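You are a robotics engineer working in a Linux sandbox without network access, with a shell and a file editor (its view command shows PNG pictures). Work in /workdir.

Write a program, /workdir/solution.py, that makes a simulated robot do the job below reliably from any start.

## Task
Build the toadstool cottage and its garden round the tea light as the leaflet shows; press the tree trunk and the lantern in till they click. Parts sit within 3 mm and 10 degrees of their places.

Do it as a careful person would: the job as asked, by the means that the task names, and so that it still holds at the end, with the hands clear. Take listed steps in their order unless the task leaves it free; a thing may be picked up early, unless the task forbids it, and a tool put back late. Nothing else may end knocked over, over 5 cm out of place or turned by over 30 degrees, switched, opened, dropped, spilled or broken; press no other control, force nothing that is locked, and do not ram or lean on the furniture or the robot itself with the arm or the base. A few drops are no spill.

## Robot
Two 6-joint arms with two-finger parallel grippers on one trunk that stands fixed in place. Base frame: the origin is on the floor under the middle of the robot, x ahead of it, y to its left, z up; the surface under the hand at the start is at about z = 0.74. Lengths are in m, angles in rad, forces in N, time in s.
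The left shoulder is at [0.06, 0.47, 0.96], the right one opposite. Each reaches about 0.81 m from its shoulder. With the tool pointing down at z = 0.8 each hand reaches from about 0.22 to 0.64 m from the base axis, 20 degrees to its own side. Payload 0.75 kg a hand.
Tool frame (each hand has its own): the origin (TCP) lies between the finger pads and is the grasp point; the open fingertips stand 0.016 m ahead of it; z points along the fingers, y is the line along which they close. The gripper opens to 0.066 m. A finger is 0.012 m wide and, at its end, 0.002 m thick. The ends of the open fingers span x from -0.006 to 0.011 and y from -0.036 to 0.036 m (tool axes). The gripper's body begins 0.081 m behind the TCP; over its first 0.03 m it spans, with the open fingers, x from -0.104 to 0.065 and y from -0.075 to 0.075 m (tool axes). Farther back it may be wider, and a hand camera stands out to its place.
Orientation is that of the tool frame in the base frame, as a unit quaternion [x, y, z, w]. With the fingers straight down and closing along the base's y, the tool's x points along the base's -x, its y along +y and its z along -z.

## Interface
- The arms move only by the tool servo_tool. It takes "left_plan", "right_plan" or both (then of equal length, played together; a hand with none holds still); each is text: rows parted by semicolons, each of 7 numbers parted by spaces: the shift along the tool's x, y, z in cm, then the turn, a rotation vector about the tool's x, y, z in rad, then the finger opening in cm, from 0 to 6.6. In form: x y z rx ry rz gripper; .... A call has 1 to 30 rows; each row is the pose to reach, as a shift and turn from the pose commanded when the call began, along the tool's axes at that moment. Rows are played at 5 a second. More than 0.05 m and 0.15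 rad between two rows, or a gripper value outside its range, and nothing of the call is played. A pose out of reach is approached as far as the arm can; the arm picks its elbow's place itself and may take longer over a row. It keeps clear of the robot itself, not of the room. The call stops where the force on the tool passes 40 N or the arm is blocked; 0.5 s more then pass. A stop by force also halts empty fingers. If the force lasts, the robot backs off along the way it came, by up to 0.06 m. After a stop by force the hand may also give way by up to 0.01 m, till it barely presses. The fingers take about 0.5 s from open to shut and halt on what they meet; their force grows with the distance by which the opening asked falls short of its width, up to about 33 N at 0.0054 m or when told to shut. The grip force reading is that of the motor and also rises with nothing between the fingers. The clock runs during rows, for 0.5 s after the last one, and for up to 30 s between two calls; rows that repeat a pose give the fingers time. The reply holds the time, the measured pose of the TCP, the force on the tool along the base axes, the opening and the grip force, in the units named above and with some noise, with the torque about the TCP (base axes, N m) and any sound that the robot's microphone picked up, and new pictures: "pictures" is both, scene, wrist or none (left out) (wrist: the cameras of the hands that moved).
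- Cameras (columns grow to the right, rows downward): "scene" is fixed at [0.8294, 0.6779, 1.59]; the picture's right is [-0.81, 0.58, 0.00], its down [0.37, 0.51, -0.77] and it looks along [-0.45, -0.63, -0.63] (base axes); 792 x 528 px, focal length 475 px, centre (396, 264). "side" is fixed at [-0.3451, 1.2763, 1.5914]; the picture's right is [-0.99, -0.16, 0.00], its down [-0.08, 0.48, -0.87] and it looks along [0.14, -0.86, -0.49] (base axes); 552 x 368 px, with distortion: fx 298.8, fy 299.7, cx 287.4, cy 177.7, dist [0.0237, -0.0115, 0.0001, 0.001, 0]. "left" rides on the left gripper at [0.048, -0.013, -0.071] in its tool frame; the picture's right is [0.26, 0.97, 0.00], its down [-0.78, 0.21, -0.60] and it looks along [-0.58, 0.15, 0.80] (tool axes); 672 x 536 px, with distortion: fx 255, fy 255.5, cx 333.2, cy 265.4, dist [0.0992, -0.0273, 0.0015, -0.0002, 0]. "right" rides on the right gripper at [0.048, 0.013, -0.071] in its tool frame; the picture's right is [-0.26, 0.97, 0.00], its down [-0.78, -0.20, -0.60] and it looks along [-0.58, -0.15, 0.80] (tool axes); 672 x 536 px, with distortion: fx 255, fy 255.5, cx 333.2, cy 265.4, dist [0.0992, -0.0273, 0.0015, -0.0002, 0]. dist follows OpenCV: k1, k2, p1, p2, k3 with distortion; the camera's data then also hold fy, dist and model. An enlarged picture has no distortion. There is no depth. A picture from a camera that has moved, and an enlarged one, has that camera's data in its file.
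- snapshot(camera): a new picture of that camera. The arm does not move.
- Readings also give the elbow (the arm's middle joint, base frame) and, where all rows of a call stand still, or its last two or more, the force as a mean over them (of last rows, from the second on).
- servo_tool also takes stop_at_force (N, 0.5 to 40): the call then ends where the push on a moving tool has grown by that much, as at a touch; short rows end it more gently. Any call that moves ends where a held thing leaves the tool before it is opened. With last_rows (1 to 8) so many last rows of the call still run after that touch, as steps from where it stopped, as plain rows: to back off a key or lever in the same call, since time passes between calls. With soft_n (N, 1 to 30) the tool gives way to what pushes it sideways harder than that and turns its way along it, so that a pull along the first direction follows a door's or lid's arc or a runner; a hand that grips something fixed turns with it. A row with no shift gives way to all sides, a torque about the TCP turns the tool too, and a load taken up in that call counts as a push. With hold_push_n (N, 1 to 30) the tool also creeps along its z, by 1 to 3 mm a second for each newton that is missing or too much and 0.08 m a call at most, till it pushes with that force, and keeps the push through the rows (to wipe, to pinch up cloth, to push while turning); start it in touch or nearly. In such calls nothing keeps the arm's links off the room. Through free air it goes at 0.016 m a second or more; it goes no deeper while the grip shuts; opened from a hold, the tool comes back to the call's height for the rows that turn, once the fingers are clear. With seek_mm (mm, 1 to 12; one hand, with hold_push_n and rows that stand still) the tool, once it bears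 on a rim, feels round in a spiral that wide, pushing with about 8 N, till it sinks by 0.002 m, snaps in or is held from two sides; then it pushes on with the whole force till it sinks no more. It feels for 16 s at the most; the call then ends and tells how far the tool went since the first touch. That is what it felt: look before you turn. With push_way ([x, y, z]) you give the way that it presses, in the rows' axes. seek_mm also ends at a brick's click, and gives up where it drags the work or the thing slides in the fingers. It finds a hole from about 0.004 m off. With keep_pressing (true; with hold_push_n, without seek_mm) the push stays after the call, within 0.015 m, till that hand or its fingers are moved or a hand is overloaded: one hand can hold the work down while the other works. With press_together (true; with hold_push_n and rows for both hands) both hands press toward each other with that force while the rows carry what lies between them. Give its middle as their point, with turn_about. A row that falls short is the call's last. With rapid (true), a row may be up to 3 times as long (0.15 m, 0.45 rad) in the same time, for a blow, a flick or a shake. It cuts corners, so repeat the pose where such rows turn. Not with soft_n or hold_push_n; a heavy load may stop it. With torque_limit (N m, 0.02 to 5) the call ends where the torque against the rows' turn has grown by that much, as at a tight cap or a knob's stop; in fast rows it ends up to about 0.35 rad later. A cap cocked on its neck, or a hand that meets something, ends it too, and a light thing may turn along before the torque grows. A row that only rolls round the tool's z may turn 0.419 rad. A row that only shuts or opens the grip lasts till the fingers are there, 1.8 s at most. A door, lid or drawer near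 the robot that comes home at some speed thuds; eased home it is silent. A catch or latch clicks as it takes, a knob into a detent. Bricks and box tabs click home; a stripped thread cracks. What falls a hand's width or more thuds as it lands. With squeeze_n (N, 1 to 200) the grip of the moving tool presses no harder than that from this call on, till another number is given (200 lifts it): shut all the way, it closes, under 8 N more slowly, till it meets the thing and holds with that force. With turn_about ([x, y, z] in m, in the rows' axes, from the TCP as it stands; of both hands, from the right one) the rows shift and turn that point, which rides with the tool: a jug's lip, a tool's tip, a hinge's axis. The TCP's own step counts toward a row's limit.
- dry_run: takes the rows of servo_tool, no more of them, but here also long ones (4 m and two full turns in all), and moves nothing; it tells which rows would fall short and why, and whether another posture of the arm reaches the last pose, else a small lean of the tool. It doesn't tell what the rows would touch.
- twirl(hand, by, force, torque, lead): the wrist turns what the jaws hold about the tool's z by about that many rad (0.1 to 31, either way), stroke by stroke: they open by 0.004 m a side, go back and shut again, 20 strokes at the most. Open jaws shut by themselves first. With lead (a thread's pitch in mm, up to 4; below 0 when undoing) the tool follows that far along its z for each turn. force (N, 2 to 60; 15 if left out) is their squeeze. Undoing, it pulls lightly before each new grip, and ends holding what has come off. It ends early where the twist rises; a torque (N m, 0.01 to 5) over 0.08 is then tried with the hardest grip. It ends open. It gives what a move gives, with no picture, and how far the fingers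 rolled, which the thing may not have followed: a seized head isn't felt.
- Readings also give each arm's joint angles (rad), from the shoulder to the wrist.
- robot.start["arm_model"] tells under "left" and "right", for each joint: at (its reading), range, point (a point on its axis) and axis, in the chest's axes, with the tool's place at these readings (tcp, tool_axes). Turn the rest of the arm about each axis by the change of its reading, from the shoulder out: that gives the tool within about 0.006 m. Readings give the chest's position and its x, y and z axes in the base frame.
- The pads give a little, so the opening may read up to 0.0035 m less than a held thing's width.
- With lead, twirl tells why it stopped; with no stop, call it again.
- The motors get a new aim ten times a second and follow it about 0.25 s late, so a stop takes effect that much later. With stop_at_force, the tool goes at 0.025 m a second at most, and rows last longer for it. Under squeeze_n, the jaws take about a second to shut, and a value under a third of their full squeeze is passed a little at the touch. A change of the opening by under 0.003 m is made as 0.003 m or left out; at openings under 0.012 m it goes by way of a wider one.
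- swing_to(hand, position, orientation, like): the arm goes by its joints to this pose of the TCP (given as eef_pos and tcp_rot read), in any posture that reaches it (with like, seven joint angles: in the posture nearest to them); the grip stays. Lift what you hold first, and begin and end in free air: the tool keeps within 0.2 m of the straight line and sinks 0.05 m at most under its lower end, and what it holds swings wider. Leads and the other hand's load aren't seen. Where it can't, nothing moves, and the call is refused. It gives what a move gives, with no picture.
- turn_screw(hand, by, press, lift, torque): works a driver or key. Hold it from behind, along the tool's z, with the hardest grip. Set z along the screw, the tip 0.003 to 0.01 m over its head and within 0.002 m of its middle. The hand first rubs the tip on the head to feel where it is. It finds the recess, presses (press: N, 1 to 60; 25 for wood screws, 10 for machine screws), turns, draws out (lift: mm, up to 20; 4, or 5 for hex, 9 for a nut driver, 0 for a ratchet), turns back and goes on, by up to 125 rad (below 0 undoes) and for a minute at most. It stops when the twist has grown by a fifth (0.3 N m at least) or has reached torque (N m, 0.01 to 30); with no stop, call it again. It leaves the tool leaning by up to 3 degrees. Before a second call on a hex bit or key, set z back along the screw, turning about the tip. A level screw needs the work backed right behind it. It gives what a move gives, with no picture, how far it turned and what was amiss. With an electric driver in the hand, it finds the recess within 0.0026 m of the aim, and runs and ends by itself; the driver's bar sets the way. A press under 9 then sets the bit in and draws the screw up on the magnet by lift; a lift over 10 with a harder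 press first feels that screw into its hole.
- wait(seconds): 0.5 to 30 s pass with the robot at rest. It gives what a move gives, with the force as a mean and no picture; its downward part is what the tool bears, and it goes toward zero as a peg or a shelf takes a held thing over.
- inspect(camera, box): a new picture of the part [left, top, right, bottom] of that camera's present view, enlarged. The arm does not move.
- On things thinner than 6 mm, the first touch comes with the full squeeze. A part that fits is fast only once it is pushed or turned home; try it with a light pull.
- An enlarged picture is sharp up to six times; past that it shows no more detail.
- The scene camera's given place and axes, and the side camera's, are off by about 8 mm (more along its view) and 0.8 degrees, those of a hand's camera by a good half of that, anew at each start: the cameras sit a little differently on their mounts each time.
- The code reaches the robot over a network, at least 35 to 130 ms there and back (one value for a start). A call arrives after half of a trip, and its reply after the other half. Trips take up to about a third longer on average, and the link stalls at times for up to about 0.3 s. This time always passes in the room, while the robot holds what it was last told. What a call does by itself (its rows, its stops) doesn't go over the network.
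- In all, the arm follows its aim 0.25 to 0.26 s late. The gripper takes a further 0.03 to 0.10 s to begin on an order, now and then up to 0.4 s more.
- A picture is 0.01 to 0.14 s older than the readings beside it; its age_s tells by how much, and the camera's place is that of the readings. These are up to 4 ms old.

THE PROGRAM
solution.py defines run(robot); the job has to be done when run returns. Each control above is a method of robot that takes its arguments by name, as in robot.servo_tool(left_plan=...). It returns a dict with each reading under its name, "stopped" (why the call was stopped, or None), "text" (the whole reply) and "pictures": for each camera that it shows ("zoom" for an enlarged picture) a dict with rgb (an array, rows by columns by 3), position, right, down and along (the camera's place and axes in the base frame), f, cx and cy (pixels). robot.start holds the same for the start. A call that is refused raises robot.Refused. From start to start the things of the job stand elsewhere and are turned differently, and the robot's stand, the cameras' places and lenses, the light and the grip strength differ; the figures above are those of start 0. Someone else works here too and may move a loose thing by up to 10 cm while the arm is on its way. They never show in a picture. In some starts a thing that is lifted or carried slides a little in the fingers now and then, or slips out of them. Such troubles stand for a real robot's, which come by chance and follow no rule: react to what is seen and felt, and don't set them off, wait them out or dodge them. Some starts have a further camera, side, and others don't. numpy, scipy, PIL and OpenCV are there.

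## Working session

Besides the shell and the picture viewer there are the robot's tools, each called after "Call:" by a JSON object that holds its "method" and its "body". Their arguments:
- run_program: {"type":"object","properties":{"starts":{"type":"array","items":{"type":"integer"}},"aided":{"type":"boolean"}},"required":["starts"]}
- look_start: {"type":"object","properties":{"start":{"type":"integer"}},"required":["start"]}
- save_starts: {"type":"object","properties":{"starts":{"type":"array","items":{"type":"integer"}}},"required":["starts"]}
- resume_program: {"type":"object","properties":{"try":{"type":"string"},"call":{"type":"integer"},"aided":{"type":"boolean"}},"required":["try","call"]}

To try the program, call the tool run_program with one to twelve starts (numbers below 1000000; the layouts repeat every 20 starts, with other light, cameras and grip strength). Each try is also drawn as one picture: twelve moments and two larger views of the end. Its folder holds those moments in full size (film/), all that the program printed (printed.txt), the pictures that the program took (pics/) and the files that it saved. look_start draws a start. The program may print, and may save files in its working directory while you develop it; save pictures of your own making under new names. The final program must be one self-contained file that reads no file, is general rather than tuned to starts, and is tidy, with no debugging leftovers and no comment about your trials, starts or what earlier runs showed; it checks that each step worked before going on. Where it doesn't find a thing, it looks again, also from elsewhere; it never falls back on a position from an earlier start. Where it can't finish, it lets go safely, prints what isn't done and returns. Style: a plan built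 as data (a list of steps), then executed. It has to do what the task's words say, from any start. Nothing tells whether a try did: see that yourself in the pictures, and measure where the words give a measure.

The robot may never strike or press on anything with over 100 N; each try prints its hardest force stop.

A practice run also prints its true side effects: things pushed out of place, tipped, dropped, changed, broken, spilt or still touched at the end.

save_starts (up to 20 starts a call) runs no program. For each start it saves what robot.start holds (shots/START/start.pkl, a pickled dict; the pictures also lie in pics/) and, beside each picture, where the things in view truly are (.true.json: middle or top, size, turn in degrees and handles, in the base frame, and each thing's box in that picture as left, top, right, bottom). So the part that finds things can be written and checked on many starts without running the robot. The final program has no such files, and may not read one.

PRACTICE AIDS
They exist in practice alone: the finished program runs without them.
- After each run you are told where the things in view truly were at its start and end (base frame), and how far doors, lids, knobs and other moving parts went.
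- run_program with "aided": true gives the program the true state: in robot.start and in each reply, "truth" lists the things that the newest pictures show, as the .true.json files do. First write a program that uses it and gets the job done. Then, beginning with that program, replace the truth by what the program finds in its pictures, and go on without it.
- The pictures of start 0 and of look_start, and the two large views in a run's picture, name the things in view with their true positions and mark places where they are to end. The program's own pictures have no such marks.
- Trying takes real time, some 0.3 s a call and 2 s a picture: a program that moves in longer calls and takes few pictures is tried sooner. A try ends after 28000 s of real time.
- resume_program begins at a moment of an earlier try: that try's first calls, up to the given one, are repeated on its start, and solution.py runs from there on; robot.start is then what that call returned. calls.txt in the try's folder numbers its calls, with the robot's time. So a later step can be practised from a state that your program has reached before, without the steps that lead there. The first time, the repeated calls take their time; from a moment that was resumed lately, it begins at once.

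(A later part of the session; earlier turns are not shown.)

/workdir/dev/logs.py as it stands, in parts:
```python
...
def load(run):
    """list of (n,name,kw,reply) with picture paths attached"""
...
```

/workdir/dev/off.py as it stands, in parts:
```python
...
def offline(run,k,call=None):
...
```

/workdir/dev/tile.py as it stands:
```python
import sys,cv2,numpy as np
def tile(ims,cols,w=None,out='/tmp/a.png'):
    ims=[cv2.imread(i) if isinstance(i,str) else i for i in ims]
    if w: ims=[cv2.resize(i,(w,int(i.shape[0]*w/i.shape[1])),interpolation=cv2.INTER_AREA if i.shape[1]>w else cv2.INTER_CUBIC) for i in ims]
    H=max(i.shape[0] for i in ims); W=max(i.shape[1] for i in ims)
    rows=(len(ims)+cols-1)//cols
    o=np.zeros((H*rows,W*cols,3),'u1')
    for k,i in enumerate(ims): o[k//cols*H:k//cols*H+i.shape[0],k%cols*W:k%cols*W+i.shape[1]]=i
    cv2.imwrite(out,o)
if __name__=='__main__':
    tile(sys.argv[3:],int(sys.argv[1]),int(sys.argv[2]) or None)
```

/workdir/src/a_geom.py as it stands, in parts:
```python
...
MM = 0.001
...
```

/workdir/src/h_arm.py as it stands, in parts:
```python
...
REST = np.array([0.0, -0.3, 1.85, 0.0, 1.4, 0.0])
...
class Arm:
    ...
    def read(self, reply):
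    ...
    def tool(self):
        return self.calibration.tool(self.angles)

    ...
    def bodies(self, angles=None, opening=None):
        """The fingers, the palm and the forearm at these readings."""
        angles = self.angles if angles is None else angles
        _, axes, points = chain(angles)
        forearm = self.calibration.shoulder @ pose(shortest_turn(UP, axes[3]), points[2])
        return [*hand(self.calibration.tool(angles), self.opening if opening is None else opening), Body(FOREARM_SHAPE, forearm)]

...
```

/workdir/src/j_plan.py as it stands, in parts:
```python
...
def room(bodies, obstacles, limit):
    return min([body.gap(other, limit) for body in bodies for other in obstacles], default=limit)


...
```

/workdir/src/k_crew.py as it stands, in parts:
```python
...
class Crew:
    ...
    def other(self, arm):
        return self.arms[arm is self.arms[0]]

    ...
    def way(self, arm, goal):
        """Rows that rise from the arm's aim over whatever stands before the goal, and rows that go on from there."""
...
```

```bash
cd /workdir && cat dev/x_debug.py 2>/dev/null || cat src/x_debug.py; cat dev/go dev/mk.py dev/off.py dev/rep.py dev/st.py; ls dev
```

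```text
import traceback, os, copy
DBG=dict(n=0,robot=None,t0=time.time())
def P(*a): print(f"[{DBG['robot'].n-1}]",*a,flush=True)
def mmdeg(d): return 'd(%5.1f %5.1f %5.1f)mm (%5.1f %5.1f %5.1f)deg'%(*(d[3:]*1e3),*(d[:3]/DEG))
def overlay(view,bodies,others,label):
    im=view.rgb[:,:,::-1].copy()
    for b in bodies:
        e=find_edges(view,b,1e-3,others)
        if e is not None:
            for p,s,ql in zip(view.project(e.points),e.support,e.quality):
                cv2.circle(im,tuple(np.int32(p*8)),11,(0,255,0) if s>0.5 else (0,200,255) if s>0.25 else (0,0,255) if ql>0.25 else (255,0,255),-1,cv2.LINE_AA,3)
    im=cv2.resize(im,(504,402),interpolation=cv2.INTER_AREA); cv2.putText(im,label,(5,20),0,0.6,(0,0,255),2); return im
def wrap(cls,name):
    def deco(f):
        old=getattr(cls,name); setattr(cls,name,lambda s,*a,**k:f(old,s,*a,**k))
    return deco
@wrap(Crew,'measure')
def _(old,s,thing,views,*a,**k):
    T0=thing.T.copy(); fit=None
    try: fit=old(s,thing,views,*a,**k)
    finally:
        DBG['n']+=1; n=DBG['n']; others=s.world.screens(thing.centre,[thing])
        zs=[v for v in views if v.lens is None][-2:] if thing.name!='base' else views[-4:][::2]
        zs=zs if len(zs)>1 else views[-2:]
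        if fit: P(f'  m{n} {thing.name} s={fit.score:.2f} n={fit.count}',mmdeg(difference(thing.T,T0)),'doubt %.2f'%(doubt_of(fit.information)*1e3)) if thing.host is None and thing.name!='base' or fit.score<0.6 or norm(difference(thing.T,T0)[3:])>0.4e-3 else 0
        else: P(f'  m{n} {thing.name} FAILED')
        cv2.imwrite(f'm{n:03d}.jpg',np.hstack([overlay(v,[thing],others,f'm{n} {thing.name}') for v in zs]),[1,85])
        note(DBG['robot'],'measure',n=n,name=thing.name,T0=T0,T=thing.T,views=[(v.T,getattr(v,'call',None)) for v in views],world=[(t.name,t.T) for t in s.world.things],screens=[[(b.shape is FINGER,b.shape is PALM,b.T) for b in v.screens] for v in views],balance=[v.balance for v in views])
    return fit
@wrap(Crew,'anchor')
def _(old,s,views,thing):
    T0=views[0].T; old(s,views,thing); d=apply(views[0].T@inverse(T0),thing.centre)-thing.centre; d=d@T0[:3,:3]
    if norm(d[:2])>0.25e-3: P('    anchor',d*1e3)
@wrap(Fitting,'sight')
def _(old,s):
    old(s); d=difference(s.part.T,s.goal); P('    height %.1f aside %.2f turn %.1f'%(s.height*1e3,norm(sideways(d[3:],s.axis))*1e3,norm(d[:3])/DEG))
@wrap(Arm,'press')
def _(old,s,force,point):
    p0=apply(s.tool,PAD); old(s,force,point); P('  press',force,'F',s.force,'M',s.torque,'moved',(apply(s.tool,PAD)-p0)*1e3,'lag',(s.aim-s.angles+sag(s.angles))*1e3)
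@wrap(Arm,'correct')
def _(old,s,step,point,axis):
    old(s,step,point,axis); P('  correct',s.side,mmdeg(step))
@wrap(Arm,'slide')
def _(old,s,shift,point,*a,**k):
    r=old(s,shift,point,*a,**k); P('  slide',s.side,shift*1e3,'short',r*1e3,'F',s.force,'lag',(s.aim-s.angles)*1e3); return r
@wrap(Arm,'play')
def _(old,s,aims,span=None,**k):
    try: old(s,aims,span,**k)
    finally:
        extra={a:b for a,b in s.reply.items() if 'sound' in a or 'heard' in a}
        lines=[l for l in s.reply['text'].splitlines() if not l.startswith(('clock','left_','right_','chest','left j','right j'))]
        if lines or extra: P('  TEXT',lines,extra)
    if span is not None and span==0: P('  fingers',s.side,'span %.1f opening %.1f'%(span*1e3,s.opening*1e3),'grip',s.reply[s.side+'_gripper_force'])
@wrap(Arm,'look')
def _(old,s):
    v=old(s)
    if len(s.calibration.samples)>11 and (not v.sighting or not v.sighting.placed): P('  look',s.side,'NO GRID' if not v.sighting else 'unplaced')
    return v
@wrap(View,'__init__')
def _(old,s,picture,T):
    old(s,picture,T); s.call=picture.get('call')
@wrap(Handler,'pick')
def _(old,s,arm,thing,hold):
    P('PICK',thing.name,arm.side,thing.centre*1e3,'tilt %.0f'%np.degrees(np.arccos(min(1,-hold.tool[2,2]))),'w %.1f open %.1f'%(hold.width*1e3,hold.opening*1e3),'q',arm.calibration.angles(hold.tool))
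    try: old(s,arm,thing,hold)
    except Surprise as e: P('SURPRISE',e); raise
    P('  grip vs plan',mmdeg(difference(arm.grip,inverse(hold.tool)@hold.pose.T@pose(inverse(hold.pose.T)[:3,:3]@hold.pose.T[:3,:3]))) if thing.kind.turns==1 else '', 'pad in thing',apply(inverse(arm.grip),PAD)*1e3)
@wrap(Handler,'hold_for')
def _(old,s,arm,poses):
    h=old(s,arm,poses); P('PLACE',arm.held.name,h.pose.T[:3,3]*1e3,'tilt %.0f drop %.0f open %.1f'%(np.degrees(np.arccos(min(1,-h.tool[2,2]))),h.pose.drop*1e3,h.opening*1e3),'q',arm.calibration.angles(h.tool)); return h
def state_of(b):
    things=b.world.things
    st=DBG['robot'].start; first={k:v for k,v in st.items() if k!='pictures'}|dict(pictures={c:{a:v for a,v in p.items() if a!='rgb'} for c,p in st['pictures'].items()})
    return dict(first=first,call=DBG['robot'].last_move,things=[(t.name,t.T,things.index(t.host) if t.host else None) for t in things],mat=b.world.mat,leaflets=[x.shape.points for x in b.world.leaflets],
        arms=[dict(aim=a.aim,aim_known=a.aim_known,pull=a.pull,span=a.span,mat_colours=a.mat_colours,cal=a.calibration.__dict__|dict(samples=[x.__dict__ for x in a.calibration.samples])) for a in b.arms])
def restore(b,st):
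    b.world=World(st['mat'],[Body(Shape([solid('white',p/MM)]),np.eye(4)) for p in st['leaflets']]); b.world.things=[Thing(n,T) for n,T,_ in st['things']]
    for t,(_,_,h) in zip(b.world.things,st['things']): t.host=None if h is None else b.world.things[h]
    for a,d in zip(b.arms,st['arms']):
        cal=d.pop('cal'); a.__dict__.update(d); a.calibration.__dict__.update(cal); a.calibration.samples=[Sighting(**x) for x in cal['samples']]
@wrap(Builder,'build')
def _(old,s,step):
    before=[t for t in s.world.things if t.host]; k=len(before)
    if not os.path.exists(f'state{k:02d}.pkl') or k==0: pickle.dump(state_of(s),open(f'state{k:02d}.pkl','wb'))
    P('=====',k,step.part,'real %.0f'%(time.time()-DBG['t0']),'clock',max(a.reply['clock'] for a in s.arms)); old(s,step)
    pickle.dump(state_of(s),open(f'state{k+1:02d}.pkl','wb'))
    for t in s.world.named(step.part):
        if t.host and t not in before:
            d=min((difference(inverse(t.host.T)@t.T,t.kind.nearest(T,inverse(t.host.T)@t.T)) for T in step.seats),key=lambda d:norm(d[3:])); P('SEATED',t.name,mmdeg(d))
@wrap(World,'update')
def _(old,s,*a):
    T0={t:t.T for t in s.things}; old(s,*a)
    P('CONFIRM',DBG.pop('conf',[]))
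    P('SURVEY new:',[(t.name,np.round(t.centre*1e3).tolist()) for t in s.things if t not in T0] if T0 else len(s.things),'lack',[k for k in KINDS if len(s.named(k))<KINDS[k].count],'moved',[(t.name,round(float(norm(t.T[:3,3]-T0[t][:3,3]))*1e3,1)) for t in s.things if t in T0 and norm(t.T[:3,3]-T0[t][:3,3])>1.5e-3])
@wrap(Builder,'recover')
def _(old,s):
    if DBG.get('skip'): DBG['skip']-=1
    else: old(s)
@wrap(Crew,'survey')
def _(old,s):
    if DBG.get('skip'): DBG['skip']-=1; return
    DBG['rounds']=DBG.get('rounds',0)+1
    if DBG['rounds']>MAXROUNDS: raise RuntimeError('too many rounds')
    old(s)
_fb=fit_body
@wrap(World,'confirm')
def _(old,s,thing,views):
    global fit_body
    T0=thing.T; got=[]
    fit_body=lambda *a,**k:(got.append(_fb(*a,**k)),got[-1])[1]
    try: r=old(s,thing,views)
    finally: fit_body=_fb
    if thing.host or not r: DBG.setdefault('conf',[]).append('%s %.2f/%d %.1f'%(thing.name,got[0].score,got[0].count,norm(got[0].T[:3,3]-T0[:3,3])*1e3))
    return r
MAXROUNDS=6
_run=run
RESUME=None; UNTIL=99
def run(robot):
    DBG['robot']=robot=Logged(robot)
    try:
        if RESUME is None and UNTIL==99: _run(robot)
        else:
            if RESUME:
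                first=pickle.load(open(f'/workdir/runs/{RESUME[0]}/state{RESUME[1]:02d}.pkl','rb')).get('first') or pickle.load(open(f'/workdir/runs/{RESUME[0]}/log.pkl','rb'))[3]
                for c,p in first['pictures'].items(): p['rgb']=np.zeros((536,672,3),'u1')
                now=robot.start; robot.start=first; b=Builder(robot)
                for a in b.arms: a.read(now)
                restore(b,pickle.load(open(f'/workdir/runs/{RESUME[0]}/state{RESUME[1]:02d}.pkl','rb'))); b.surveys=1
            else: b=Builder(robot)
            if RESUME: DBG['skip']=2
            b.work(PLAN[:UNTIL]); P('UNDONE',[st.part for st in PLAN if b.lacking(st)])
    except Exception as e: print(''.join(l for l in traceback.format_tb(e.__traceback__) if 'in _\n' not in l and 'lambda' not in l and 'in run' not in l).replace('~','').replace('^',''),repr(e))
    P('END real %.0f'%(time.time()-DBG['t0']))
    print(' '*1500+'.')
#!/bin/bash
# go [run k [until]] : debug build; with run and k it resumes there
cd /workdir
if [ -n "$2" ]; then
  dev/py -c "
import pickle,re
st=pickle.load(open('runs/$1/state%02d.pkl'%$2,'rb')); c=st.get('call')
try: off=int(open('runs/$1/offset').read())
except: off=0
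print('resume $1 at call',c and c+off)
open('/tmp/res.py','w').write('RESUME=(\"$1\",$2); UNTIL=${3:-99}; open(\"offset\",\"w\").write(\"%s\")\n'%((c or ${CALL:-0})+off))"
else echo "UNTIL=${1:-99}" > /tmp/res.py; fi
dev/py dev/mk.py dev/x_debug.py /tmp/res.py
import glob,sys
src=''.join(open(f).read() for f in sorted(glob.glob('/workdir/src/*.py')))
if len(sys.argv)>1: src+=open('/workdir/dev/x_log.py').read()+''.join(open(f).read() for f in sys.argv[1:])
open('/workdir/solution.py','w').write(src); compile(src,'s','exec'); print(len(src.splitlines()),'lines')
"""an offline Builder from a saved state"""
from lib import *
_dbg=open('/workdir/dev/x_debug.py').read(); exec(_dbg[_dbg.index('def restore('):_dbg.index("@wrap(Builder,'build')")])
def offline(run,k,call=None):
    L=logs.load(run); st=pickle.load(open(f'/workdir/runs/{run}/state{k:02d}.pkl','rb')).get('first') or L[0][3]
    for p in st['pictures'].values(): p['rgb']=np.zeros((536,672,3),'u1')
    class R: start=st
    b=Builder(R); restore(b,pickle.load(open(f'/workdir/runs/{run}/state{k:02d}.pkl','rb'))); b.surveys=1
    for a in b.arms:
        a.angles=a.aim.copy()
        if call: a.read(L[call][3]); a.aim=a.angles-sag(a.angles)
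        def play(aims,span=None,a=a,**k): print(a.side,len(aims),'rows',aims[-1], a.calibration.tool(aims[-1])[:3,3]); a.aim=aims[-1]; a.angles=a.aim+sag(a.aim)
        a.play=play
    return b
# rep.py RUN : short report of every start of a run
import sys,glob,re
for d in sorted(glob.glob(f'/workdir/runs/{sys.argv[1]}_start*'),key=lambda d:int(d.split('start')[1])):
    t=open(d+'/printed.txt').read().splitlines(); out=[]; cur=''
    for l in t:
        if '=====' in l: cur=l.split('=====')[1].split('real')[0].strip(); at=l.split()[0]
        elif re.search(r'^(Once more|Looking anew|Not done|The cottage)|Error|UNDONE|SURPRISE',l): out.append(f'   {at if cur else ""} {cur}: {l[:130]}')
        elif "lack [" in l and "lack []" not in l: out.append('   '+l[:160])
    n=sum('SEATED' in l for l in t); end=[l for l in t if 'END real' in l]
    print(d.split('/')[-1],'seated',n,end[-1] if end else ''); 
    prev=None
    for o in out:
        key=re.sub(r'\[\d+\]','',o)
        if key!=prev: print(o)
        else: print('      again')
        prev=key
# st.py RUN : per fitting, the sequence of corrections / slides
import sys,glob,re,collections
by=collections.defaultdict(list)
for d in sorted(glob.glob(f'/workdir/runs/{sys.argv[1]}_start*'),key=lambda d:int(d.split('start')[1])):
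    seq=None
    for l in open(d+'/printed.txt'):
        m=re.search(r'PLACE (\D+) \[',l)
        if m: seq=[]; by[m[1]].append((d.split('start')[1],seq))
        elif 'PICK' in l or '=====' in l: seq=None
        elif seq is not None:
            m=re.search(r'height (\S+) aside (\S+) turn (\S+)',l)
            if m: seq.append('%.0f/%.1f'%(float(m[1]),float(m[2]))+('t%.0f'%float(m[3]) if float(m[3])>2.5 else ''))
            elif ' slide ' in l: seq.append('v' if float(re.search(r'slide \w+ \[(.*?)\]',l)[1].split()[2])<0 else '^')
            elif 'press' in l: seq.append('P')
            elif 'heard' in l: seq.append(re.search(r"heard: (\w+)",l)[1])
            elif l.startswith(('Once','Looking')): seq.append('!'+' '.join(l.split()[-3:]))
for k,v in by.items():
    if len(sys.argv)>2 and k not in sys.argv[2:]: continue
    print(k)
    for s,seq in v:
        if any('/' in x for x in seq): print('  ',s,' '.join(seq))
V.pkl
aims.py
ba.pkl
col.pkl
colstats.py
cover.py
dims.py
dims2.py
fingers.py
go
lib.py
locshots.py
logs.py
mk.py
mont.py
ms.py
off.py
par
py
rep.py
rm.py
shots.pkl
showv.py
st.py
t_cal.py
t_find.py
t_fit.py
t_lag.py
t_plan.py
t_re.py
t_watch.py
tile.py
w_1.pkl
w_12.pkl
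w_15.pkl
w_2.pkl
w_4.pkl
w_5.pkl
w_6.pkl
w_8.pkl
x_common.py
x_debug.py
x_grid.py
x_log.py
```

```bash
cd /workdir && cat src/f_kinematics.py; grep -n "^def \|^class \|    def " src/a_geom.py src/b_shape.py; cat dev/x_log.py; free -m
```

```text
# ---------------------------------------------------------------- kinematics
# An arm's six angles: waist, shoulder, elbow, forearm roll, wrist pitch, wrist roll.

UPPER_ARM, FOREARM, HAND = np.array([0.0595, 0.0, 0.3]), 0.3, 0.1998
LOWEST = np.array([-3.054, -1.815, 0.035, -3.054, -1.833, -3.054])
HIGHEST = np.array([3.054, 1.222, 3.107, 3.054, 2.199, 3.054])
READING_NOISE = np.array([0.3, 0.3, 0.3, 0.5, 0.5, 1.0]) * 0.001


def spin(axis, angles):
    """Rotations about y (axis 1) or z (axis 2) for an array of angles."""
    i, j = (2, 0) if axis == 1 else (0, 1)
    R = np.zeros(np.shape(angles) + (3, 3))
    R[..., axis, axis] = 1
    R[..., i, i] = R[..., j, j] = np.cos(angles)
    R[..., j, i] = np.sin(angles)
    R[..., i, j] = -R[..., j, i]
    return R


def chain(angles):
    """The tool's pose from the shoulder, and each joint's axis and a point on it."""
    frames, R = [], np.eye(3)
    for k, axis in enumerate((2, 1, 1, 2, 1, 2)):
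        R = R @ spin(axis, angles[..., k])
        frames.append(R)
    elbow = frames[1] @ UPPER_ARM
    wrist = elbow + FOREARM * frames[2][..., 2]
    T = np.zeros(angles.shape[:-1] + (4, 4))
    T[..., :3, :3], T[..., :3, 3], T[..., 3, 3] = R, wrist + HAND * R[..., 2], 1
    axes = np.stack([frame[..., axis] for frame, axis in zip(frames, (2, 1, 1, 2, 1, 2))], -2)
    return T, axes, np.stack([0 * elbow, 0 * elbow, elbow, wrist, wrist, wrist], -2)


def forward(angles):
    return chain(angles)[0]


def backward(T):
    """The angles that give the tool this pose from the shoulder, elbow up; nan where it is out of reach."""
    wrist = T[..., :3, 3] - HAND * T[..., :3, 2]
    upper, crook = norm(UPPER_ARM), np.arctan2(UPPER_ARM[0], UPPER_ARM[2])
    cosine = (norm(wrist) ** 2 - upper ** 2 - FOREARM ** 2) / (2 * upper * FOREARM)
    bend = np.arccos(np.where(np.abs(cosine) <= 1, cosine, np.nan))
    waist = np.arctan2(wrist[..., 1], wrist[..., 0])
    shoulder = (np.arctan2(norm(wrist[..., :2]), wrist[..., 2]) - crook
                - np.arctan2(FOREARM * np.sin(bend), upper + FOREARM * np.cos(bend)))
    M = np.swapaxes(spin(2, waist) @ spin(1, shoulder + bend + crook), -1, -2) @ T[..., :3, :3]
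    return np.stack([waist, shoulder, bend + crook, np.arctan2(M[..., 1, 2], M[..., 0, 2]),
                     np.arccos(np.clip(M[..., 2, 2], -1, 1)), np.arctan2(M[..., 2, 1], -M[..., 2, 0])], -1)


def levers(angles):
    """The lever of the hand's weight about each joint."""
    T, axes, points = chain(angles)
    weight = T[..., :3, 3] - 0.1 * T[..., :3, 2]
    return -np.cross(axes, weight[..., None, :] - points)[..., 2]


def differences(T, T0):
    turns = T[..., :3, :3] @ np.swapaxes(T0[..., :3, :3], -1, -2)
    vectors = Rotation.from_matrix(turns.reshape(-1, 3, 3)).as_rotvec().reshape(turns.shape[:-1])
    return np.concatenate([vectors, T[..., :3, 3] - T0[..., :3, 3]], -1)


@dataclass
class Sighting:
    """A camera's pose as the grid gave it, with the arm's readings."""
    angles: np.ndarray
    T: np.ndarray
    information: np.ndarray
    placed: bool = False    # whether it is known in which cell of the grid it lies


class Calibration:
    """Learns from located pictures where an arm's tool and camera truly are at given readings.

    Parameters: steps of the shoulder's pose and of the camera's mount, offsets of the joints, their sag under weight.
    """
    DOUBT = np.r_[0.02, 0.02, 0.06, 0.02, 0.02, 0.02, [0.008] * 3, 0.005, 0.005, 0.008, 1e-4, [0.05] * 5, [0.01] * 4]

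    def __init__(self, shoulder, mount):
        self.given = pose(p=shoulder), mount
        self.values = np.zeros(len(self.DOUBT))
        self.covariance = np.diag(self.DOUBT ** 2)
        self.samples = []

    @property
    def shoulder(self):
        return nudged(self.given[0], self.values[:6])

    @property
    def mount(self):
        return nudged(self.given[1], self.values[6:12])

    @staticmethod
    def slack(values, angles):
        return values[12:18] + np.r_[0, values[18:] * (1, 1, 3, 3), 0] * levers(angles)

    def tool(self, angles, values=None):
        values = self.values if values is None else values
        return nudged(self.given[0], values[:6]) @ forward(angles + self.slack(values, angles))

    def camera(self, angles, values=None):
        values = self.values if values is None else values
        return self.tool(angles, values) @ nudged(self.given[1], values[6:12])

    def angles(self, tool):
        """The readings at which the tool has this pose in the world."""
        true = backward(inverse(self.shoulder) @ tool)
        return true - self.slack(self.values, true - self.slack(self.values, true))

    def slopes(self, angles):
        """The camera's poses and their derivatives by the parameters and by the readings."""
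        T, h = self.camera(angles), 1e-5
        by_values = [self.camera(angles, self.values + step) for step in h * np.eye(len(self.values))]
        by_angles = [self.camera(angles + step) for step in h * np.eye(6)]
        J = np.moveaxis(differences(np.array(by_values + by_angles), T), 0, -1) / h
        return T, J[..., :-6], J[..., -6:]

    @staticmethod
    def scatter(by_angles):
        return READING_NOISE ** 2 * by_angles @ np.swapaxes(by_angles, -1, -2) + np.linalg.inv(certainty(0.0007, 0.15 * MM))

    def expect(self, angles):
        """The camera's pose at these readings and its covariance."""
        T, by_values, by_angles = self.slopes(angles)
        return T, by_values @ self.covariance @ by_values.T + self.scatter(by_angles)

    def cells(self, angles, T, information):
        """The whole cells that a pose found from the grid has to be shifted by, or None if that can't be told yet."""
        expected, covariance = self.expect(angles)
        miss, covariance = difference(T, expected), covariance + np.linalg.inv(information + certainty(1.0, 1.0))
        sure, flat = [0, 1, 2, 5], [3, 4]
        gain = covariance[np.ix_(flat, sure)] @ np.linalg.inv(covariance[np.ix_(sure, sure)])
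        doubt = np.sqrt(np.diag(covariance[np.ix_(flat, flat)] - gain @ covariance[np.ix_(sure, flat)]))
        shift = (gain @ miss[sure] - miss[flat]) / CELL
        first = not any(sample.placed for sample in self.samples)
        if first or (doubt.max() < 1.3 * MM and np.abs(shift - np.round(shift)).max() < 0.35):
            return np.r_[np.round(shift) * CELL, 0]
        return None

    def learn(self, sample):
        """Takes in a picture, and places it and earlier ones on the grid as soon as their cells are certain."""
        self.samples = [s for s in self.samples if np.abs(s.angles - sample.angles).max() > 0.05][-120:] + [sample]
        for waiting in [s for s in self.samples if not s.placed][::-1][:6]:
            shift = self.cells(waiting.angles, waiting.T, waiting.information)
            if shift is not None:
                waiting.T, waiting.placed = shifted(waiting.T, shift), True
            if shift is not None or waiting is sample:
                self.solve()

    def shift(self, cells):
        """Counts the grid's cells from another origin."""
        self.given = shifted(self.given[0], cells), self.given[1]
        for sample in self.samples:
            sample.T = shifted(sample.T, cells)

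    def solve(self):
        angles, seen = np.array([s.angles for s in self.samples]), np.array([s.T for s in self.samples])
        covariances = np.array([np.linalg.inv(s.information + certainty(1.0, 1.0))
                                + np.diag([0, 0, 0, 1.0, 1.0, 0]) * (not s.placed) for s in self.samples])
        for _ in range(3 if len(angles) < 12 else 1):
            T, J, by_angles = self.slopes(angles)
            miss = differences(seen, T)[..., None]
            weights = np.linalg.inv(covariances + self.scatter(by_angles))
            if len(angles) >= 12:
                weights /= np.maximum(np.swapaxes(miss, 1, 2) @ weights @ miss / 25, 1)
            weighted = np.swapaxes(J, 1, 2) @ weights
            self.covariance = np.linalg.inv((weighted @ J).sum(0) + np.diag(self.DOUBT ** -2))
            self.values = self.values + self.covariance @ ((weighted @ miss).sum(0)[:, 0] - self.values / self.DOUBT ** 2)
src/a_geom.py:18:def norm(v):
src/a_geom.py:22:def unit(v):
src/a_geom.py:27:def turn(vector):
src/a_geom.py:31:def turn_vector(R):
src/a_geom.py:35:def angle_between(a, b):
src/a_geom.py:39:def rot_x(a):
src/a_geom.py:43:def rot_y(a):
src/a_geom.py:47:def rot_z(a):
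src/a_geom.py:51:def shortest_turn(a, b):
src/a_geom.py:59:def pose(R=None, p=(0, 0, 0)):
src/a_geom.py:67:def inverse(T):
src/a_geom.py:71:def apply(T, points):
src/a_geom.py:75:def shifted(T, shift):
src/a_geom.py:79:def nudged(T, step):
src/a_geom.py:84:def difference(T, T0):
src/a_geom.py:89:def certainty(turn_sigma, shift_sigma):
src/b_shape.py:4:class Piece:
src/b_shape.py:10:    def moved(self, R=None, p=(0, 0, 0)):
src/b_shape.py:16:def circle(count):
src/b_shape.py:21:def hull_normals(points):
src/b_shape.py:26:def rounded(corners, steps=3):
src/b_shape.py:39:def lathe(colour, corners, stretch=0, count=40):
src/b_shape.py:41:    def spin(profile, n):
src/b_shape.py:49:def block(colour, low, high, fillet=0.0):
src/b_shape.py:59:def solid(colour, points):
src/b_shape.py:64:def mark(colour, outline):
src/b_shape.py:69:def disc(colour, radius):
src/b_shape.py:73:class Shape:
src/b_shape.py:76:    def __init__(self, pieces):
src/b_shape.py:91:    def wire(self):
src/b_shape.py:103:    def distance(self, points):
src/b_shape.py:107:    def entries(self, eye, points):
src/b_shape.py:116:    def outline(self, T, spacing):
src/b_shape.py:153:class Body:
src/b_shape.py:156:    def __init__(self, shape, T):
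src/b_shape.py:160:    def centre(self):
src/b_shape.py:163:    def distance(self, points, limit):
src/b_shape.py:169:    def gap(self, other, limit):
src/b_shape.py:175:    def hides(self, eye, points):
src/b_shape.py:186:def corners(*bodies):

import pickle, time
class Logged:
    def __init__(s,robot):
        s.robot=robot; s.start=robot.start; s.Refused=robot.Refused; s.f=open('log.pkl','wb'); s.n=0; s.put('start',{},robot.start,0)
    def put(s,name,kw,r,dt):
        d={k:v for k,v in r.items() if k!='pictures'}
        d['pictures']={c:{a:b for a,b in p.items() if a!='rgb'} for c,p in (r.get('pictures') or {}).items()}
        for p in (r.get('pictures') or {}).values(): p['call']=s.n
        pickle.dump((s.n,name,kw,d,dt),s.f); s.f.flush(); s.last_move=s.n if 'left_opening' in r else s.last_move; s.n+=1
    def __getattr__(s,name):
        def call(**kw):
            t=time.time(); r=getattr(s.robot,name)(**kw); s.put(name,kw,r,time.time()-t); return r
        return call
def note(robot,tag,**data):
    with open('notes.pkl','ab') as f: pickle.dump((robot.n-1,tag,data),f)
np.set_printoptions(precision=2,suppress=True,linewidth=200)
               total        used        free      shared  buff/cache   available
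Mem:            3984         364        3569          13         290        3620
Swap:              0           0           0
```

View /workdir/start0/pics/000_scene.png

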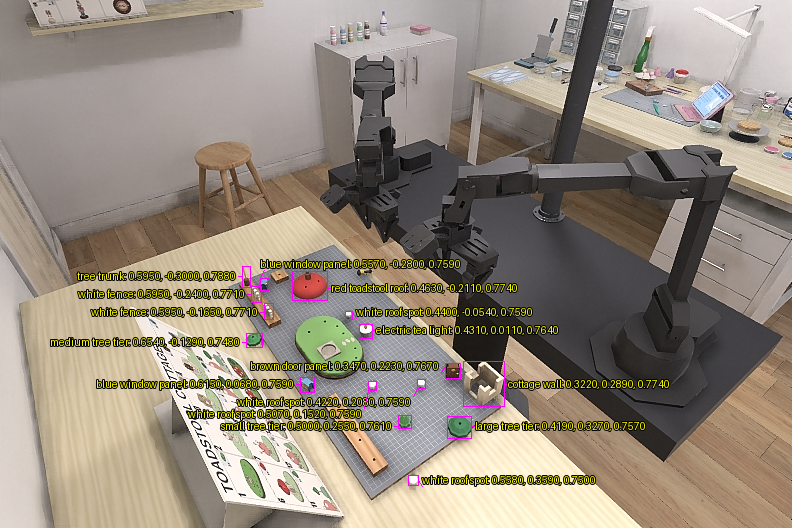

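```bash
cd /workdir && dev/py dev/st.py 022 | cut -c1-260; ls runs | tail -30; du -sh runs; df -h /workdir | tail -1
```

```text
tea light
   0 11/1.5 11/0.6 7/1.0 8/1.3 11/2.2 11/1.9t7 6/1.6 !out of reach. !it is held.
   0 10/1.6 12/0.9 9/0.8 10/0.7 7/2.3 11/1.1 10/1.5 8/2.0 10/1.0 9/0.9 v 4/0.9t3 v 2/0.4t6 P P P ^ 0/0.1
   1 11/2.1 12/1.1 6/1.5 11/2.1t7 9/3.4 9/2.4 ^ !in the fingers.
   1 8/2.6 11/2.1 12/1.0 7/1.3 11/0.3 v 0/0.3 ^ 0/0.5
   3 9/3.5 10/4.1 12/1.5 8/0.6 v 2/0.6 v 0/0.5 ^ 0/0.4
   4 11/1.1 12/3.8 8/0.3 v 1/0.7 v 0/0.6 ^ 0/0.7
   7 10/1.6 10/0.4 v 4/0.4 v 0/0.4 ^ 0/0.3
   8 9/2.8 12/1.7 9/0.2 v 2/0.7 v 0/0.5 ^ 0/0.5
   9 12/1.0 9/0.6 v 3/0.4 v 0/0.4 ^ 0/0.7
   11 11/2.2 11/0.8 8/0.4 v 2/0.7 v 0/0.3 ^ 0/0.4
   11 10/2.1 12/1.5 8/0.9 8/0.5 v 2/0.4t4 v 0/0.6 ^ 0/0.7
   12 10/0.4 v 1/0.5 v 0/0.6 ^ 0/0.5
   13 9/1.6 12/1.0 10/1.1 8/0.1 v 2/0.3 v 0/0.1 ^ 0/0.5
wall
   0 10/1.3 14/1.9 7/3.0 11/0.9 11/1.8 9/0.7 v 4/0.8 v -0/0.4 ^ -0/0.2
   1 6/0.2t6 ^ !in the fingers.
   1 11/1.5 14/1.1 10/0.9 9/1.1 11/0.2 v 2/0.6 v 0/0.7 ^ 0/0.7
   3 12/1.6 12/2.0 8/0.7 11/0.3 v 3/0.2 v 0/0.6 ^ -0/0.7
   4 10/1.9 14/1.1 10/0.5 v 3/0.3 v 0/0.3 ^ 0/0.4
   7 12/0.7 11/1.1 12/0.5 v 1/0.7 v 0/0.4 ^ 0/0.4
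   8 10/1.8 14/1.2 9/0.8 10/0.2 v 2/0.4 v 0/0.5 ^ 0/0.5
   9 11/1.0 9/0.5 v 5/0.6 10/1.7 9/0.2 v 4/0.6 v 0/0.6 ^ -0/0.6
   11 12/1.1 12/1.1 9/1.4 10/0.5 v 2/0.1 v 0/0.8 ^ -0/0.8
   12 10/0.7 11/0.7 12/0.3 v 0/0.5 ^ 0/0.2
   13 10/1.7 13/0.4 v 2/0.1 v 0/0.2 ^ 0/0.5
door
   0 48/1.6 48/0.7 46/0.6 v 41/0.3 v 7/0.5 ^ 1/0.5
   1 43/1.8t3 ^ !in the fingers.
   3 49/2.2 49/1.6 46/0.9 46/0.3 v 39/0.4 v 19/0.2 ^ 0/0.5
   4 48/1.8t3 48/0.6 v 42/1.3 43/6.2t4 45/5.8t5 48/0.3 v 38/0.6 v 0/0.9 ^ 1/0.8
   7 47/1.6 50/1.3 46/1.0 44/0.8 47/1.8 49/1.2 47/1.5 45/1.0 46/0.2 v 39/0.0 v 0/0.8 ^ 0/0.7
   8 44/0.2 ^ !in the fingers.
   9 48/1.7 48/0.6 v 39/0.4 v 8/0.4 ^ 0/0.6
   11 49/2.1 48/0.3 v 38/0.6 v 1/0.3 ^ 0/0.3
   12 48/1.2 49/2.0 48/1.4 45/0.5 v 40/0.4 v 6/0.7 ^ 1/0.7
   13 48/1.8 49/0.8 48/0.5 v 39/0.7 v 0/0.8 ^ 0/0.8
window
   0 32/2.6 33/1.1 30/0.2 v 25/0.8 v 9/0.2 ^ -0/0.4
   0 33/0.7 33/0.9 31/0.5 v 24/0.1 v 13/0.7 ^ 0/0.3
   3 33/1.6 33/1.2 28/2.1 32/0.8 32/1.8 34/1.2 28/1.2 32/1.8 31/0.9 v 23/0.6 v 1/0.4 ^ 0/0.1
   3 32/1.7 33/0.2 v 24/0.2 v 0/0.3 ^ 0/0.4
   4 33/1.7 32/1.0 32/1.2 31/1.0 33/1.3 30/1.0 30/0.2 v 25/0.5 v -0/0.6 ^ 0/0.7
   4 31/1.8 32/3.7 32/1.1 32/0.7 31/1.1 31/0.8 31/0.3 v 24/0.5 v 0/0.6 ^ 0/0.5
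   7 33/1.4 33/1.1 30/1.3 33/0.5 v 23/0.5 v 0/0.8 ^ 0/0.8
   7 33/0.6 33/3.3 31/4.3 32/3.8 29/2.0 30/2.9 33/5.6 31/4.0 31/3.6 31/3.7 30/2.9 29/1.1 v 26/1.1 v 0/0.8 ^ -1/0.8
   9 33/0.4 v 25/0.5 v 7/0.3 ^ 0/0.3
   11 33/1.6 34/1.1 30/0.2 v 24/0.7 v 1/0.6 ^ 0/0.6
   11 32/2.3t4 34/0.5 v 23/0.2 v -0/0.4 ^ -0/0.5
   13 34/1.9 32/1.1 32/0.3 v 24/0.7 v 4/1.2t3 ^ 0/0.7
   13 32/1.0 33/0.5 v 25/0.2 v 2/0.7 ^ -0/0.5
roof
   0 9/1.1 12/2.1 11/0.8 9/0.7 8/0.4 v 4/1.0 v 0/0.3 ^ 0/0.4
   3 10/0.6 10/4.0 13/1.6 9/1.2 10/1.1t3 12/1.5 6/1.1 12/3.0t3 8/1.8 11/0.9 v 2/0.4 v 1/0.8 ^ -0/0.5
   4 10/1.6 10/1.4 11/1.0 10/0.8 12/1.3 10/1.0 8/1.1 12/0.5 v 1/0.5 v 0/0.9 ^ 0/0.3
   7 11/1.7 6/2.0 16/3.2 10/0.6 v 2/0.4 v 0/0.4 ^ 0/0.3
   11 11/1.4 12/0.7 11/1.4 9/1.0 11/0.7 v 5/0.9 v 0/0.3 ^ 0/0.2
   13 11/1.5 11/0.8 12/0.9 8/1.1 11/3.2t3 10/0.6 v 2/0.5 v 0/0.2 ^ 0/0.2
spot
   0 18/2.1 14/0.3 v 6/0.1 v 2/0.8 ^ 0/0.5
   0 18/2.3 14/1.3 15/0.7 13/0.7 v 7/0.2t3 v 2/0.4t3 ^ 1/0.8t7
   0 23/2.3 12/2.8 12/0.7 14/0.6 v 7/0.3 v 2/0.8 ^ 0/0.2t3
   0 18/1.0 14/0.6 15/0.6 v 6/0.6 v 1/0.4 ^ 1/0.5t5
   3 17/2.0t3 14/0.8 14/0.7 v 7/0.3 v 1/1.0t5 ^ 1/1.1t6
   3 19/3.2t4 14/1.0t3 13/0.9 14/1.2 13/0.6 v 6/0.7 v 1/0.4 ^ 1/1.3t8 ^ v P P ^ 1/1.9t10 !in its seat.
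   3 20/1.8 13/1.3 14/1.1 15/1.1 14/0.5 v 11/2.6 11/2.9 11/0.9 13/0.8 v 7/0.1 v 3/0.3 ^ 0/0.2t4
   3 18/1.4 15/0.8 13/0.4 v 7/0.1 v 1/0.2 ^ 1/0.2t4
   4 17/1.3 16/0.9 14/0.4 v 5/0.1 v 3/0.5 ^ 0/0.3t3
   4 17/1.9t4 15/0.7t3 15/0.9t4 13/0.3 v 10/1.2 10/0.4 13/2.5t4 15/1.4t7 12/0.6 v 6/0.1 v 2/0.5 ^ 1/0.2t3
   4 18/1.6 15/1.2 14/1.0 14/1.0 14/0.3 v 6/0.4 v 2/0.1 ^ 0/0.2t4
   4 21/2.0 13/1.7 14/1.2 13/0.6 v 6/0.1 v 2/0.3 ^ 1/0.1t3
   7 17/2.1 15/0.9 14/0.9 15/0.4 v 6/0.5t3 v 2/0.4 ^ 0/0.2t3
   7 18/1.9t3 14/0.7 14/0.9 13/1.1 14/0.7t4 13/0.7t3 13/3.2t8 ^ !in the fingers.
   7 16/1.6 16/0.5 v 7/1.8 v 2/1.2t3 ^ 2/1.7 ^ v P P ^ 2/1.5 !in its seat.
   7 18/2.2 14/2.8 12/1.4 14/0.5 v 7/0.4 v 2/0.3 ^ 0/0.1t4
   11 17/1.6 14/1.6 14/0.5 v 7/0.4 v 2/0.9 ^ 0/0.9t6
   11 18/3.3 15/1.6 13/0.3 v 7/0.2 v 0/0.7 ^ 1/1.2t7
   11 18/0.8 14/1.1 13/0.7 13/1.0 14/1.3 14/0.8 v 6/0.4 v 2/0.3 ^ 0/0.3t4
   11 18/1.5 14/1.0 14/0.5 v 6/0.3 v 1/0.3 ^ 0/0.1t3
   13 20/1.0t3 14/0.9 14/0.6 v 6/0.3 v 1/0.7t4 ^ 1/0.8t7
   13 18/1.9t4 15/0.8 13/0.5 v 6/0.6 v 2/0.5t5 ^ 1/1.3t7
   13 19/1.4 12/1.1 12/0.3 v 8/0.4 v 1/0.3 ^ 0/0.6t4
   13 20/1.0 12/1.7 13/0.2 v 7/0.1 v 1/0.2 ^ 0/0.3
trunk
   0 17/2.1 15/0.7 16/1.3 12/0.7 v 6/0.5 v 2/0.5 snap P P P P P P P P ^ !has not clicked.
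   0 pop 20/17.7t3 ^ !in the fingers.
   0 22/0.8 ^ !in the fingers.
   0 21/4.4 12/1.8 14/0.1 v 10/0.9 11/3.1t6 17/2.5 14/0.7 v 7/0.2 v 1/0.6 P P snap P P P P P P ^ !has not clicked.
   3 14/2.4 14/0.2 v 8/0.2 v 1/0.8 P P snap P P P P P P ^ !has not clicked.
   3 -9/0.2 ^ !in the fingers.
   4 15/1.3 17/0.6 12/1.6 16/1.6t3 13/0.9 13/0.4 v 10/0.2 13/7.5t14 ^ !in the fingers. !it is held.
   4 19/0.7 14/3.0 15/0.7 14/0.9 14/0.6 v 6/0.2 v 1/0.4 P P snap P P P P P P ^ !has not clicked.
   11 17/1.4 16/0.9 14/0.3 v 6/0.2 v 1/0.3 P P snap P P P P P P ^ !has not clicked.
   13 16/1.8 17/0.8 14/0.5 v 3/0.8t3 v 1/0.9 P P P P snap P P P P ^ !has not clicked.
012_start8
013_start8
014_start8
015_start8
016_start8
017_start8
018_start8
019_start8
020_start8
021_start8
022_start0
022_start1
022_start10
022_start11
022_start12
022_start13
022_start3
022_start4
022_start6
022_start7
022_start8
022_start9
023_start14
023_start15
023_start16
023_start17
023_start18
023_start19
023_start2
023_start5
3.8G	runs
/dev/vda        252G  5.3G   76G   7% /
```

```bash
cd /workdir && cat dev/lib.py dev/logs.py dev/t_plan.py; dev/py - <<'E'
import sys; sys.path.insert(0,'dev')
import logs,collections
for run in ('021_start8','022_start13'):
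    L=logs.load(run); c=collections.Counter(); n=collections.Counter()
    for i,name,kw,d,dt in L:
        k=name+('+pic' if kw.get('pictures') else ''); c[k]+=dt; n[k]+=1
    print(run,{k:(n[k],round(c[k])) for k in c}, L[-1][3].get('clock'))
E
tail -n 3 runs/021_start8/printed.txt | cut -c1-100; grep "END real" runs/022_start13/printed.txt; grep -n "Looking anew\|Once more" runs/022_start1/printed.txt | head -5; grep -n "Looking anew\|Once more" runs/022_start8/printed.txt | head -4
```

```text
"""loads the src modules into one namespace"""
import glob,sys,os,pickle,json,time
sys.path.insert(0,'/workdir/dev')
for _f in sorted(glob.glob('/workdir/src/*.py')): exec(compile(open(_f).read(),_f,'exec'))
from tile import tile
import logs
np.set_printoptions(precision=2,suppress=True,linewidth=200)
KIND={'electric tea light':'tea light','cottage wall':'wall','brown door panel':'door','blue window panel':'window','red toadstool roof':'roof','white roof spot':'spot','large tree tier':'large tier','medium tree tier':'medium tier','small tree tier':'small tier','white fence':'fence','tree trunk':'trunk'}
def truth(start): return json.load(open(f'/workdir/shots/{start%20}/pics/000_scene.true.json'))['things']
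def all_truth(start):
    out=[]
    for f in sorted(glob.glob(f'/workdir/shots/{start%20}/pics/*.true.json')):
        for t in json.load(open(f))['things']:
            if not any(o['name']==t['name'] and np.allclose(o['centre'],t['centre'],atol=2e-3) for o in out): out.append(t)
    return out
def origin(start):
    """base centre on the mat top, in the robot's frame"""
    t=[t for t in all_truth(start) if t['name']=='tree trunk'][0]['centre']
    return np.array([round(t[0]-0.12+0.05,3),round(t[1]+0.3,3),0.749])
def truth_pose(t,o):
    k=KIND[t['name']]; yaw=t['yaw']*DEG+(np.pi/2 if k in('wall','window','fence') else -np.pi/2 if k=='door' else 0)
    return k,pose(rot_z(yaw),np.r_[t['centre'][:2],t['foot_top_z'][0]]-o)
def upright(v,P,size,px=400):
    P=np.array(P,float); z=P-v.eye; d=norm(z); z/=d; x=np.cross(z,UP) if abs(z[2])<0.97 else np.cross(np.cross(z,[0,-1.,0]),z); x=unit(x); y=np.cross(z,x)
    w=View(dict(right=[1,0,0],down=[0,1,0],along=[0,0,1],position=[0,0,0],rgb=np.zeros((px,px,3),'u1'),f=px*d/size,cx=px/2,cy=px/2),pose(np.c_[x,y,z],v.eye))
    uv=np.stack(np.meshgrid(np.arange(px),np.arange(px)),-1).reshape(-1,2)
    w.rgb=sample(v.rgb,v.project(w.eye+w.rays(uv)).reshape(px,px,2),cv2.INTER_CUBIC); w.balance=v.balance; return w
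def draw(v,bodies,im=None,col=(0,255,0),r=7,sp=5):
    im=v.rgb[:,:,::-1].copy() if im is None else im
    for b in bodies:
        P=b.shape.outline(inverse(v.T)@b.T,sp/v.focal[0])[0]
        for p in v.project(apply(b.T,P)): cv2.circle(im,tuple(np.int32(p*8)),r,col,-1,cv2.LINE_AA,3)
    return im
def closeups():
    V=pickle.load(open('/workdir/dev/V.pkl','rb')); o=origin(0)
    return [(n,side,View(logs.rgb(dict(p)),shifted(T,-o))) for n,side,p,T in V]
def show_edges(v,b,others=(),reach=1e-3,px=380,size=None,label=None):
    w=upright(v,b.centre,size or b.shape.radius*2.1,px); im=w.rgb[:,:,::-1].copy(); e=find_edges(v,b,reach,others)
    if e is not None:
        for p,q,s,ql in zip(w.project(e.points),w.project(e.points+e.outward*e.offset[:,None]),e.support,e.quality):
            cv2.circle(im,tuple(np.int32(p*8)),9,(0,255,0) if s>0.5 else (0,200,255) if s>0.25 else (0,0,255) if ql>0.25 else (255,0,255),-1,cv2.LINE_AA,3)
            if ql>0.25: cv2.line(im,tuple(np.int32(p*8)),tuple(np.int32(q*8)),(255,255,0),1,cv2.LINE_AA,3)
    if label is not None: cv2.putText(im,str(label),(5,20),0,0.6,(0,0,255),2)
    return im
SHAPES={k:v.shape for k,v in KINDS.items()}
def survey_views(run,n=24):
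    """replays the survey pictures of a run: arms, {side: views}"""
    L=logs.load(run); st=L[0][3]
    for p in st['pictures'].values(): logs.rgb(p)
    class R: start=st
    arms={s:Arm(R,s) for s in('left','right')}; V={s:[] for s in arms}
    for rec in L[1:]:
        for s in arms:
            if s in rec[3]['pictures'] and sum(map(len,V.values()))<n:
                logs.rgb(rec[3]['pictures'][s]); arms[s].read(rec[3]); V[s].append(arms[s].look())
    for s in arms:
        for v in V[s]: arms[s].locate(v)
    return arms,V
def world_of(start,run=None):
    w=pickle.load(open(f'/workdir/dev/w_{start%20}.pkl','rb')); W=World(w['mat'],[Body(Shape([solid('white',p/MM)]),np.eye(4)) for p in w['stand']]); W.things=[Thing(n,T) for n,T in w['things']]
    if run is None: return W,w
    arms,V=survey_views(run); arms['right'].calibration.shift(w['cells'])
    for v in V['right']: arms['right'].locate(v)
    return W,V['left']+V['right']
import pickle, glob, cv2, numpy as np, os
def load(run):
    """list of (n,name,kw,reply) with picture paths attached"""
    out=[]; f=open(f'/workdir/runs/{run}/log.pkl','rb')
    try:
        while 1: out.append(pickle.load(f))
    except EOFError: pass
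    files=sorted(glob.glob(f'/workdir/runs/{run}/pics/*.png'))
    groups={}
    for p in files:
        b=os.path.basename(p)[:-4].split('_'); groups.setdefault(int(b[0]),{})[b[1]]=p
    gs=[groups[k] for k in sorted(groups)]; i=0
    for rec in out:
        d=rec[3]
        if d['pictures']:
            while set(gs[i])!=set(d['pictures']): i+=1
            for c in d['pictures']: d['pictures'][c]['path']=gs[i][c]
            i+=1
    return out
def rgb(p):
    p['rgb']=cv2.imread(p['path'])[:,:,::-1].copy(); return p
def notes(run):
    out=[]; f=open(f'/workdir/runs/{run}/notes.pkl','rb')
    try:
        while 1: out.append(pickle.load(f))
    except EOFError: pass
    return out
from lib import *
class A: pass
def arms_of(w):
    out=[]
    for s,(given,values) in w['cal'].items():
        a=A(); a.side=s; a.sign=1 if s=='right' else -1; a.calibration=Calibration(given[0][:3,3],given[1]); a.calibration.values=values; out.append(a)
    return out
def tilt(h): return '%.0f%s'%(np.degrees(np.arccos(-h.tool[2,2])),'' if h.tool[2,0]<=0.02 else 'u')
def simulate(W,arms,label):
    done=[]; line=[]; t0=time.time()
    for step in PLAN:
        host=W.named(step.host)[0]; seats=[host.T@T for T in step.seats]; seats=[T for T in seats if all(norm(T[:3,3]-d.T[:3,3])>0.003 or d.name!=step.part for d in done)]
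        t1=time.time(); goals=seat_poses(step,seats); best=None
        for th in sorted([t for t in W.named(step.part) if t not in done],key=lambda t:-abs(t.centre[1]))[:1]:
            route,cost=best_route(W,arms,th,goals)
            if best is None or cost<best[1]: best=route,cost,th
        route,cost,th=best; done.append(th)
        if route:
            th.T=route[-1].holds[-1].pose.T; h=route[-1].holds[-1]
            line.append(f"{step.part[:4]}:{cost:.1f}"+''.join(f"{l.arm.side[0].upper()}{tilt(l.holds[0])}>{tilt(l.holds[1])}" for l in route)+(f"d{h.pose.drop*1e3:.0f}" if h.pose.drop else '')+(f"[{time.time()-t1:.0f}s]" if time.time()-t1>4 else ''))
        else: th.T=seats[0]; line.append(step.part+':NONE[%.0fs]'%(time.time()-t1))
    print(label,'%.0fs'%(time.time()-t0),' '.join(line))
if __name__=='__main__':
    for s in sys.argv[2:]:
        W,w=world_of(int(s)); simulate(W,arms_of(w),s)
021_start8 {'start': (1, 0), 'servo_tool': (52, 211), 'servo_tool+pic': (126, 356), 'inspect': (45, 36)} None
022_start13 {'start': (1, 0), 'servo_tool': (121, 738), 'swing_to': (3, 2), 'servo_tool+pic': (356, 1377), 'inspect': (191, 291)} 1829.4
spot: the roof is not where it was expected
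[223] END real 734
                                                                                                    
[671] END real 2848
32:Once more, as the tea light has shifted in the fingers.
76:Once more, as the wall has shifted in the fingers.
120:Once more, as the door has shifted in the fingers.
122:Looking anew, as there is no free way for the left arm.
124:Looking anew, as there is no free way for the left arm.
14:Looking anew, as the tea light can't be put there as it is held.
105:Once more, as the door has shifted in the fingers.
107:Looking anew, as there is no free way for the right arm.
109:Looking anew, as there is no free way for the right arm.
```

```bash
cd /workdir && sed -n 112,124p runs/022_start1/printed.txt | cut -c1-200; cat > /tmp/t.py <<'E'
import sys; sys.path.insert(0,'/workdir/dev')
from off import *
import re
for run,k,line in (('022_start1',2,118),('022_start8',2,103)):
    t=open(f'/workdir/runs/{run}/printed.txt').read().splitlines()
    call=max(int(m[1]) for l in t[:line+3] for m in [re.match(r'\[(\d+)\]',l)] if m)
    L=logs.load(run)
    while 'left_opening' not in L[call][3]: call-=1
    b=offline(run,k,call)
    for a in b.arms:
        print(run,call,a.side,a.angles,a.tool[:3,3]*1e3,'gap',room(a.bodies(),b.other(a).bodies(),0.2))
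    for m in (35,20,8):
        import lib; lib.ARM_MARGIN=m*MM
        for a in b.arms:
            try: b.way(a,REST); print(m,a.side,'ok')
            except NoWay: print(m,a.side,'NO')
E
dev/py /tmp/t.py
```

```text
[174]   m57 door s=0.91 n=220 d(  0.6  -0.1   0.5)mm ( -1.0  -1.3  -0.0)deg doubt 0.37
[174]   grip vs plan d( -1.9  -0.7  -1.0)mm (  1.3  -1.1  -0.1)deg pad in thing [ 0.02  1.31 30.57]
[174] PLACE door [456.96 -66.68  26.4 ] tilt 2 drop 0 open 25.7 q [ 0.77  0.92  0.9   0.03  1.33 -0.77]
[179]   m58 wall s=0.77 n=685 d( -0.0   0.1   0.4)mm ( -0.0  -0.6  -0.1)deg doubt 0.07
[179]     anchor [ 0.05  0.27 -0.46]
[179]   m59 door s=0.89 n=419 d( -1.0  -0.6  -4.3)mm ( -1.3   1.3  -0.1)deg doubt 0.09
[179]     height 43.4 aside 1.78 turn 2.7
[180]   slide right [-0.1 -0.  12.2] short [-0.97 -0.27 -2.77] F [ 2.65  2.65 -1.9 ] lag [  0.24 -41.86  -9.42  -1.72  -0.79   1.82]
Once more, as the door has shifted in the fingers.
[180] PLACE door [456.96 -66.68  26.4 ] tilt 0 drop 0 open 25.7 q [ 0.77  0.89  0.95  0.03  1.27 -0.77]
Looking anew, as there is no free way for the left arm.
[180] PLACE door [309.13 -21.07   0.  ] tilt 0 drop 1 open 25.7 q [1.05 0.72 1.36 0.03 1.03 0.04]
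Looking anew, as there is no free way for the left arm.
022_start1 180 left [-1.33  0.76  1.48  1.32  1.08 -1.05] [357.36   3.8  116.96] gap 0.04893507686238132
022_start1 180 right [ 0.77  0.87  0.79  0.03  1.49 -0.77] [457.2  -64.07 133.99] gap 0.043891374139973044
35 left NO
35 right ok
20 left ok
20 right ok
8 left ok
8 right ok
022_start8 173 left [-0.76  0.81  0.9  -0.24  1.21  0.84] [465.91  32.77 134.1 ] gap 0.03510723188571377
022_start8 173 right [ 1.33  0.44  1.82 -1.64  0.86  1.18] [338.32  -1.27 184.2 ] gap 0.03510723188571377
35 left ok
35 right NO
20 left ok
20 right ok
8 left ok
8 right ok
```

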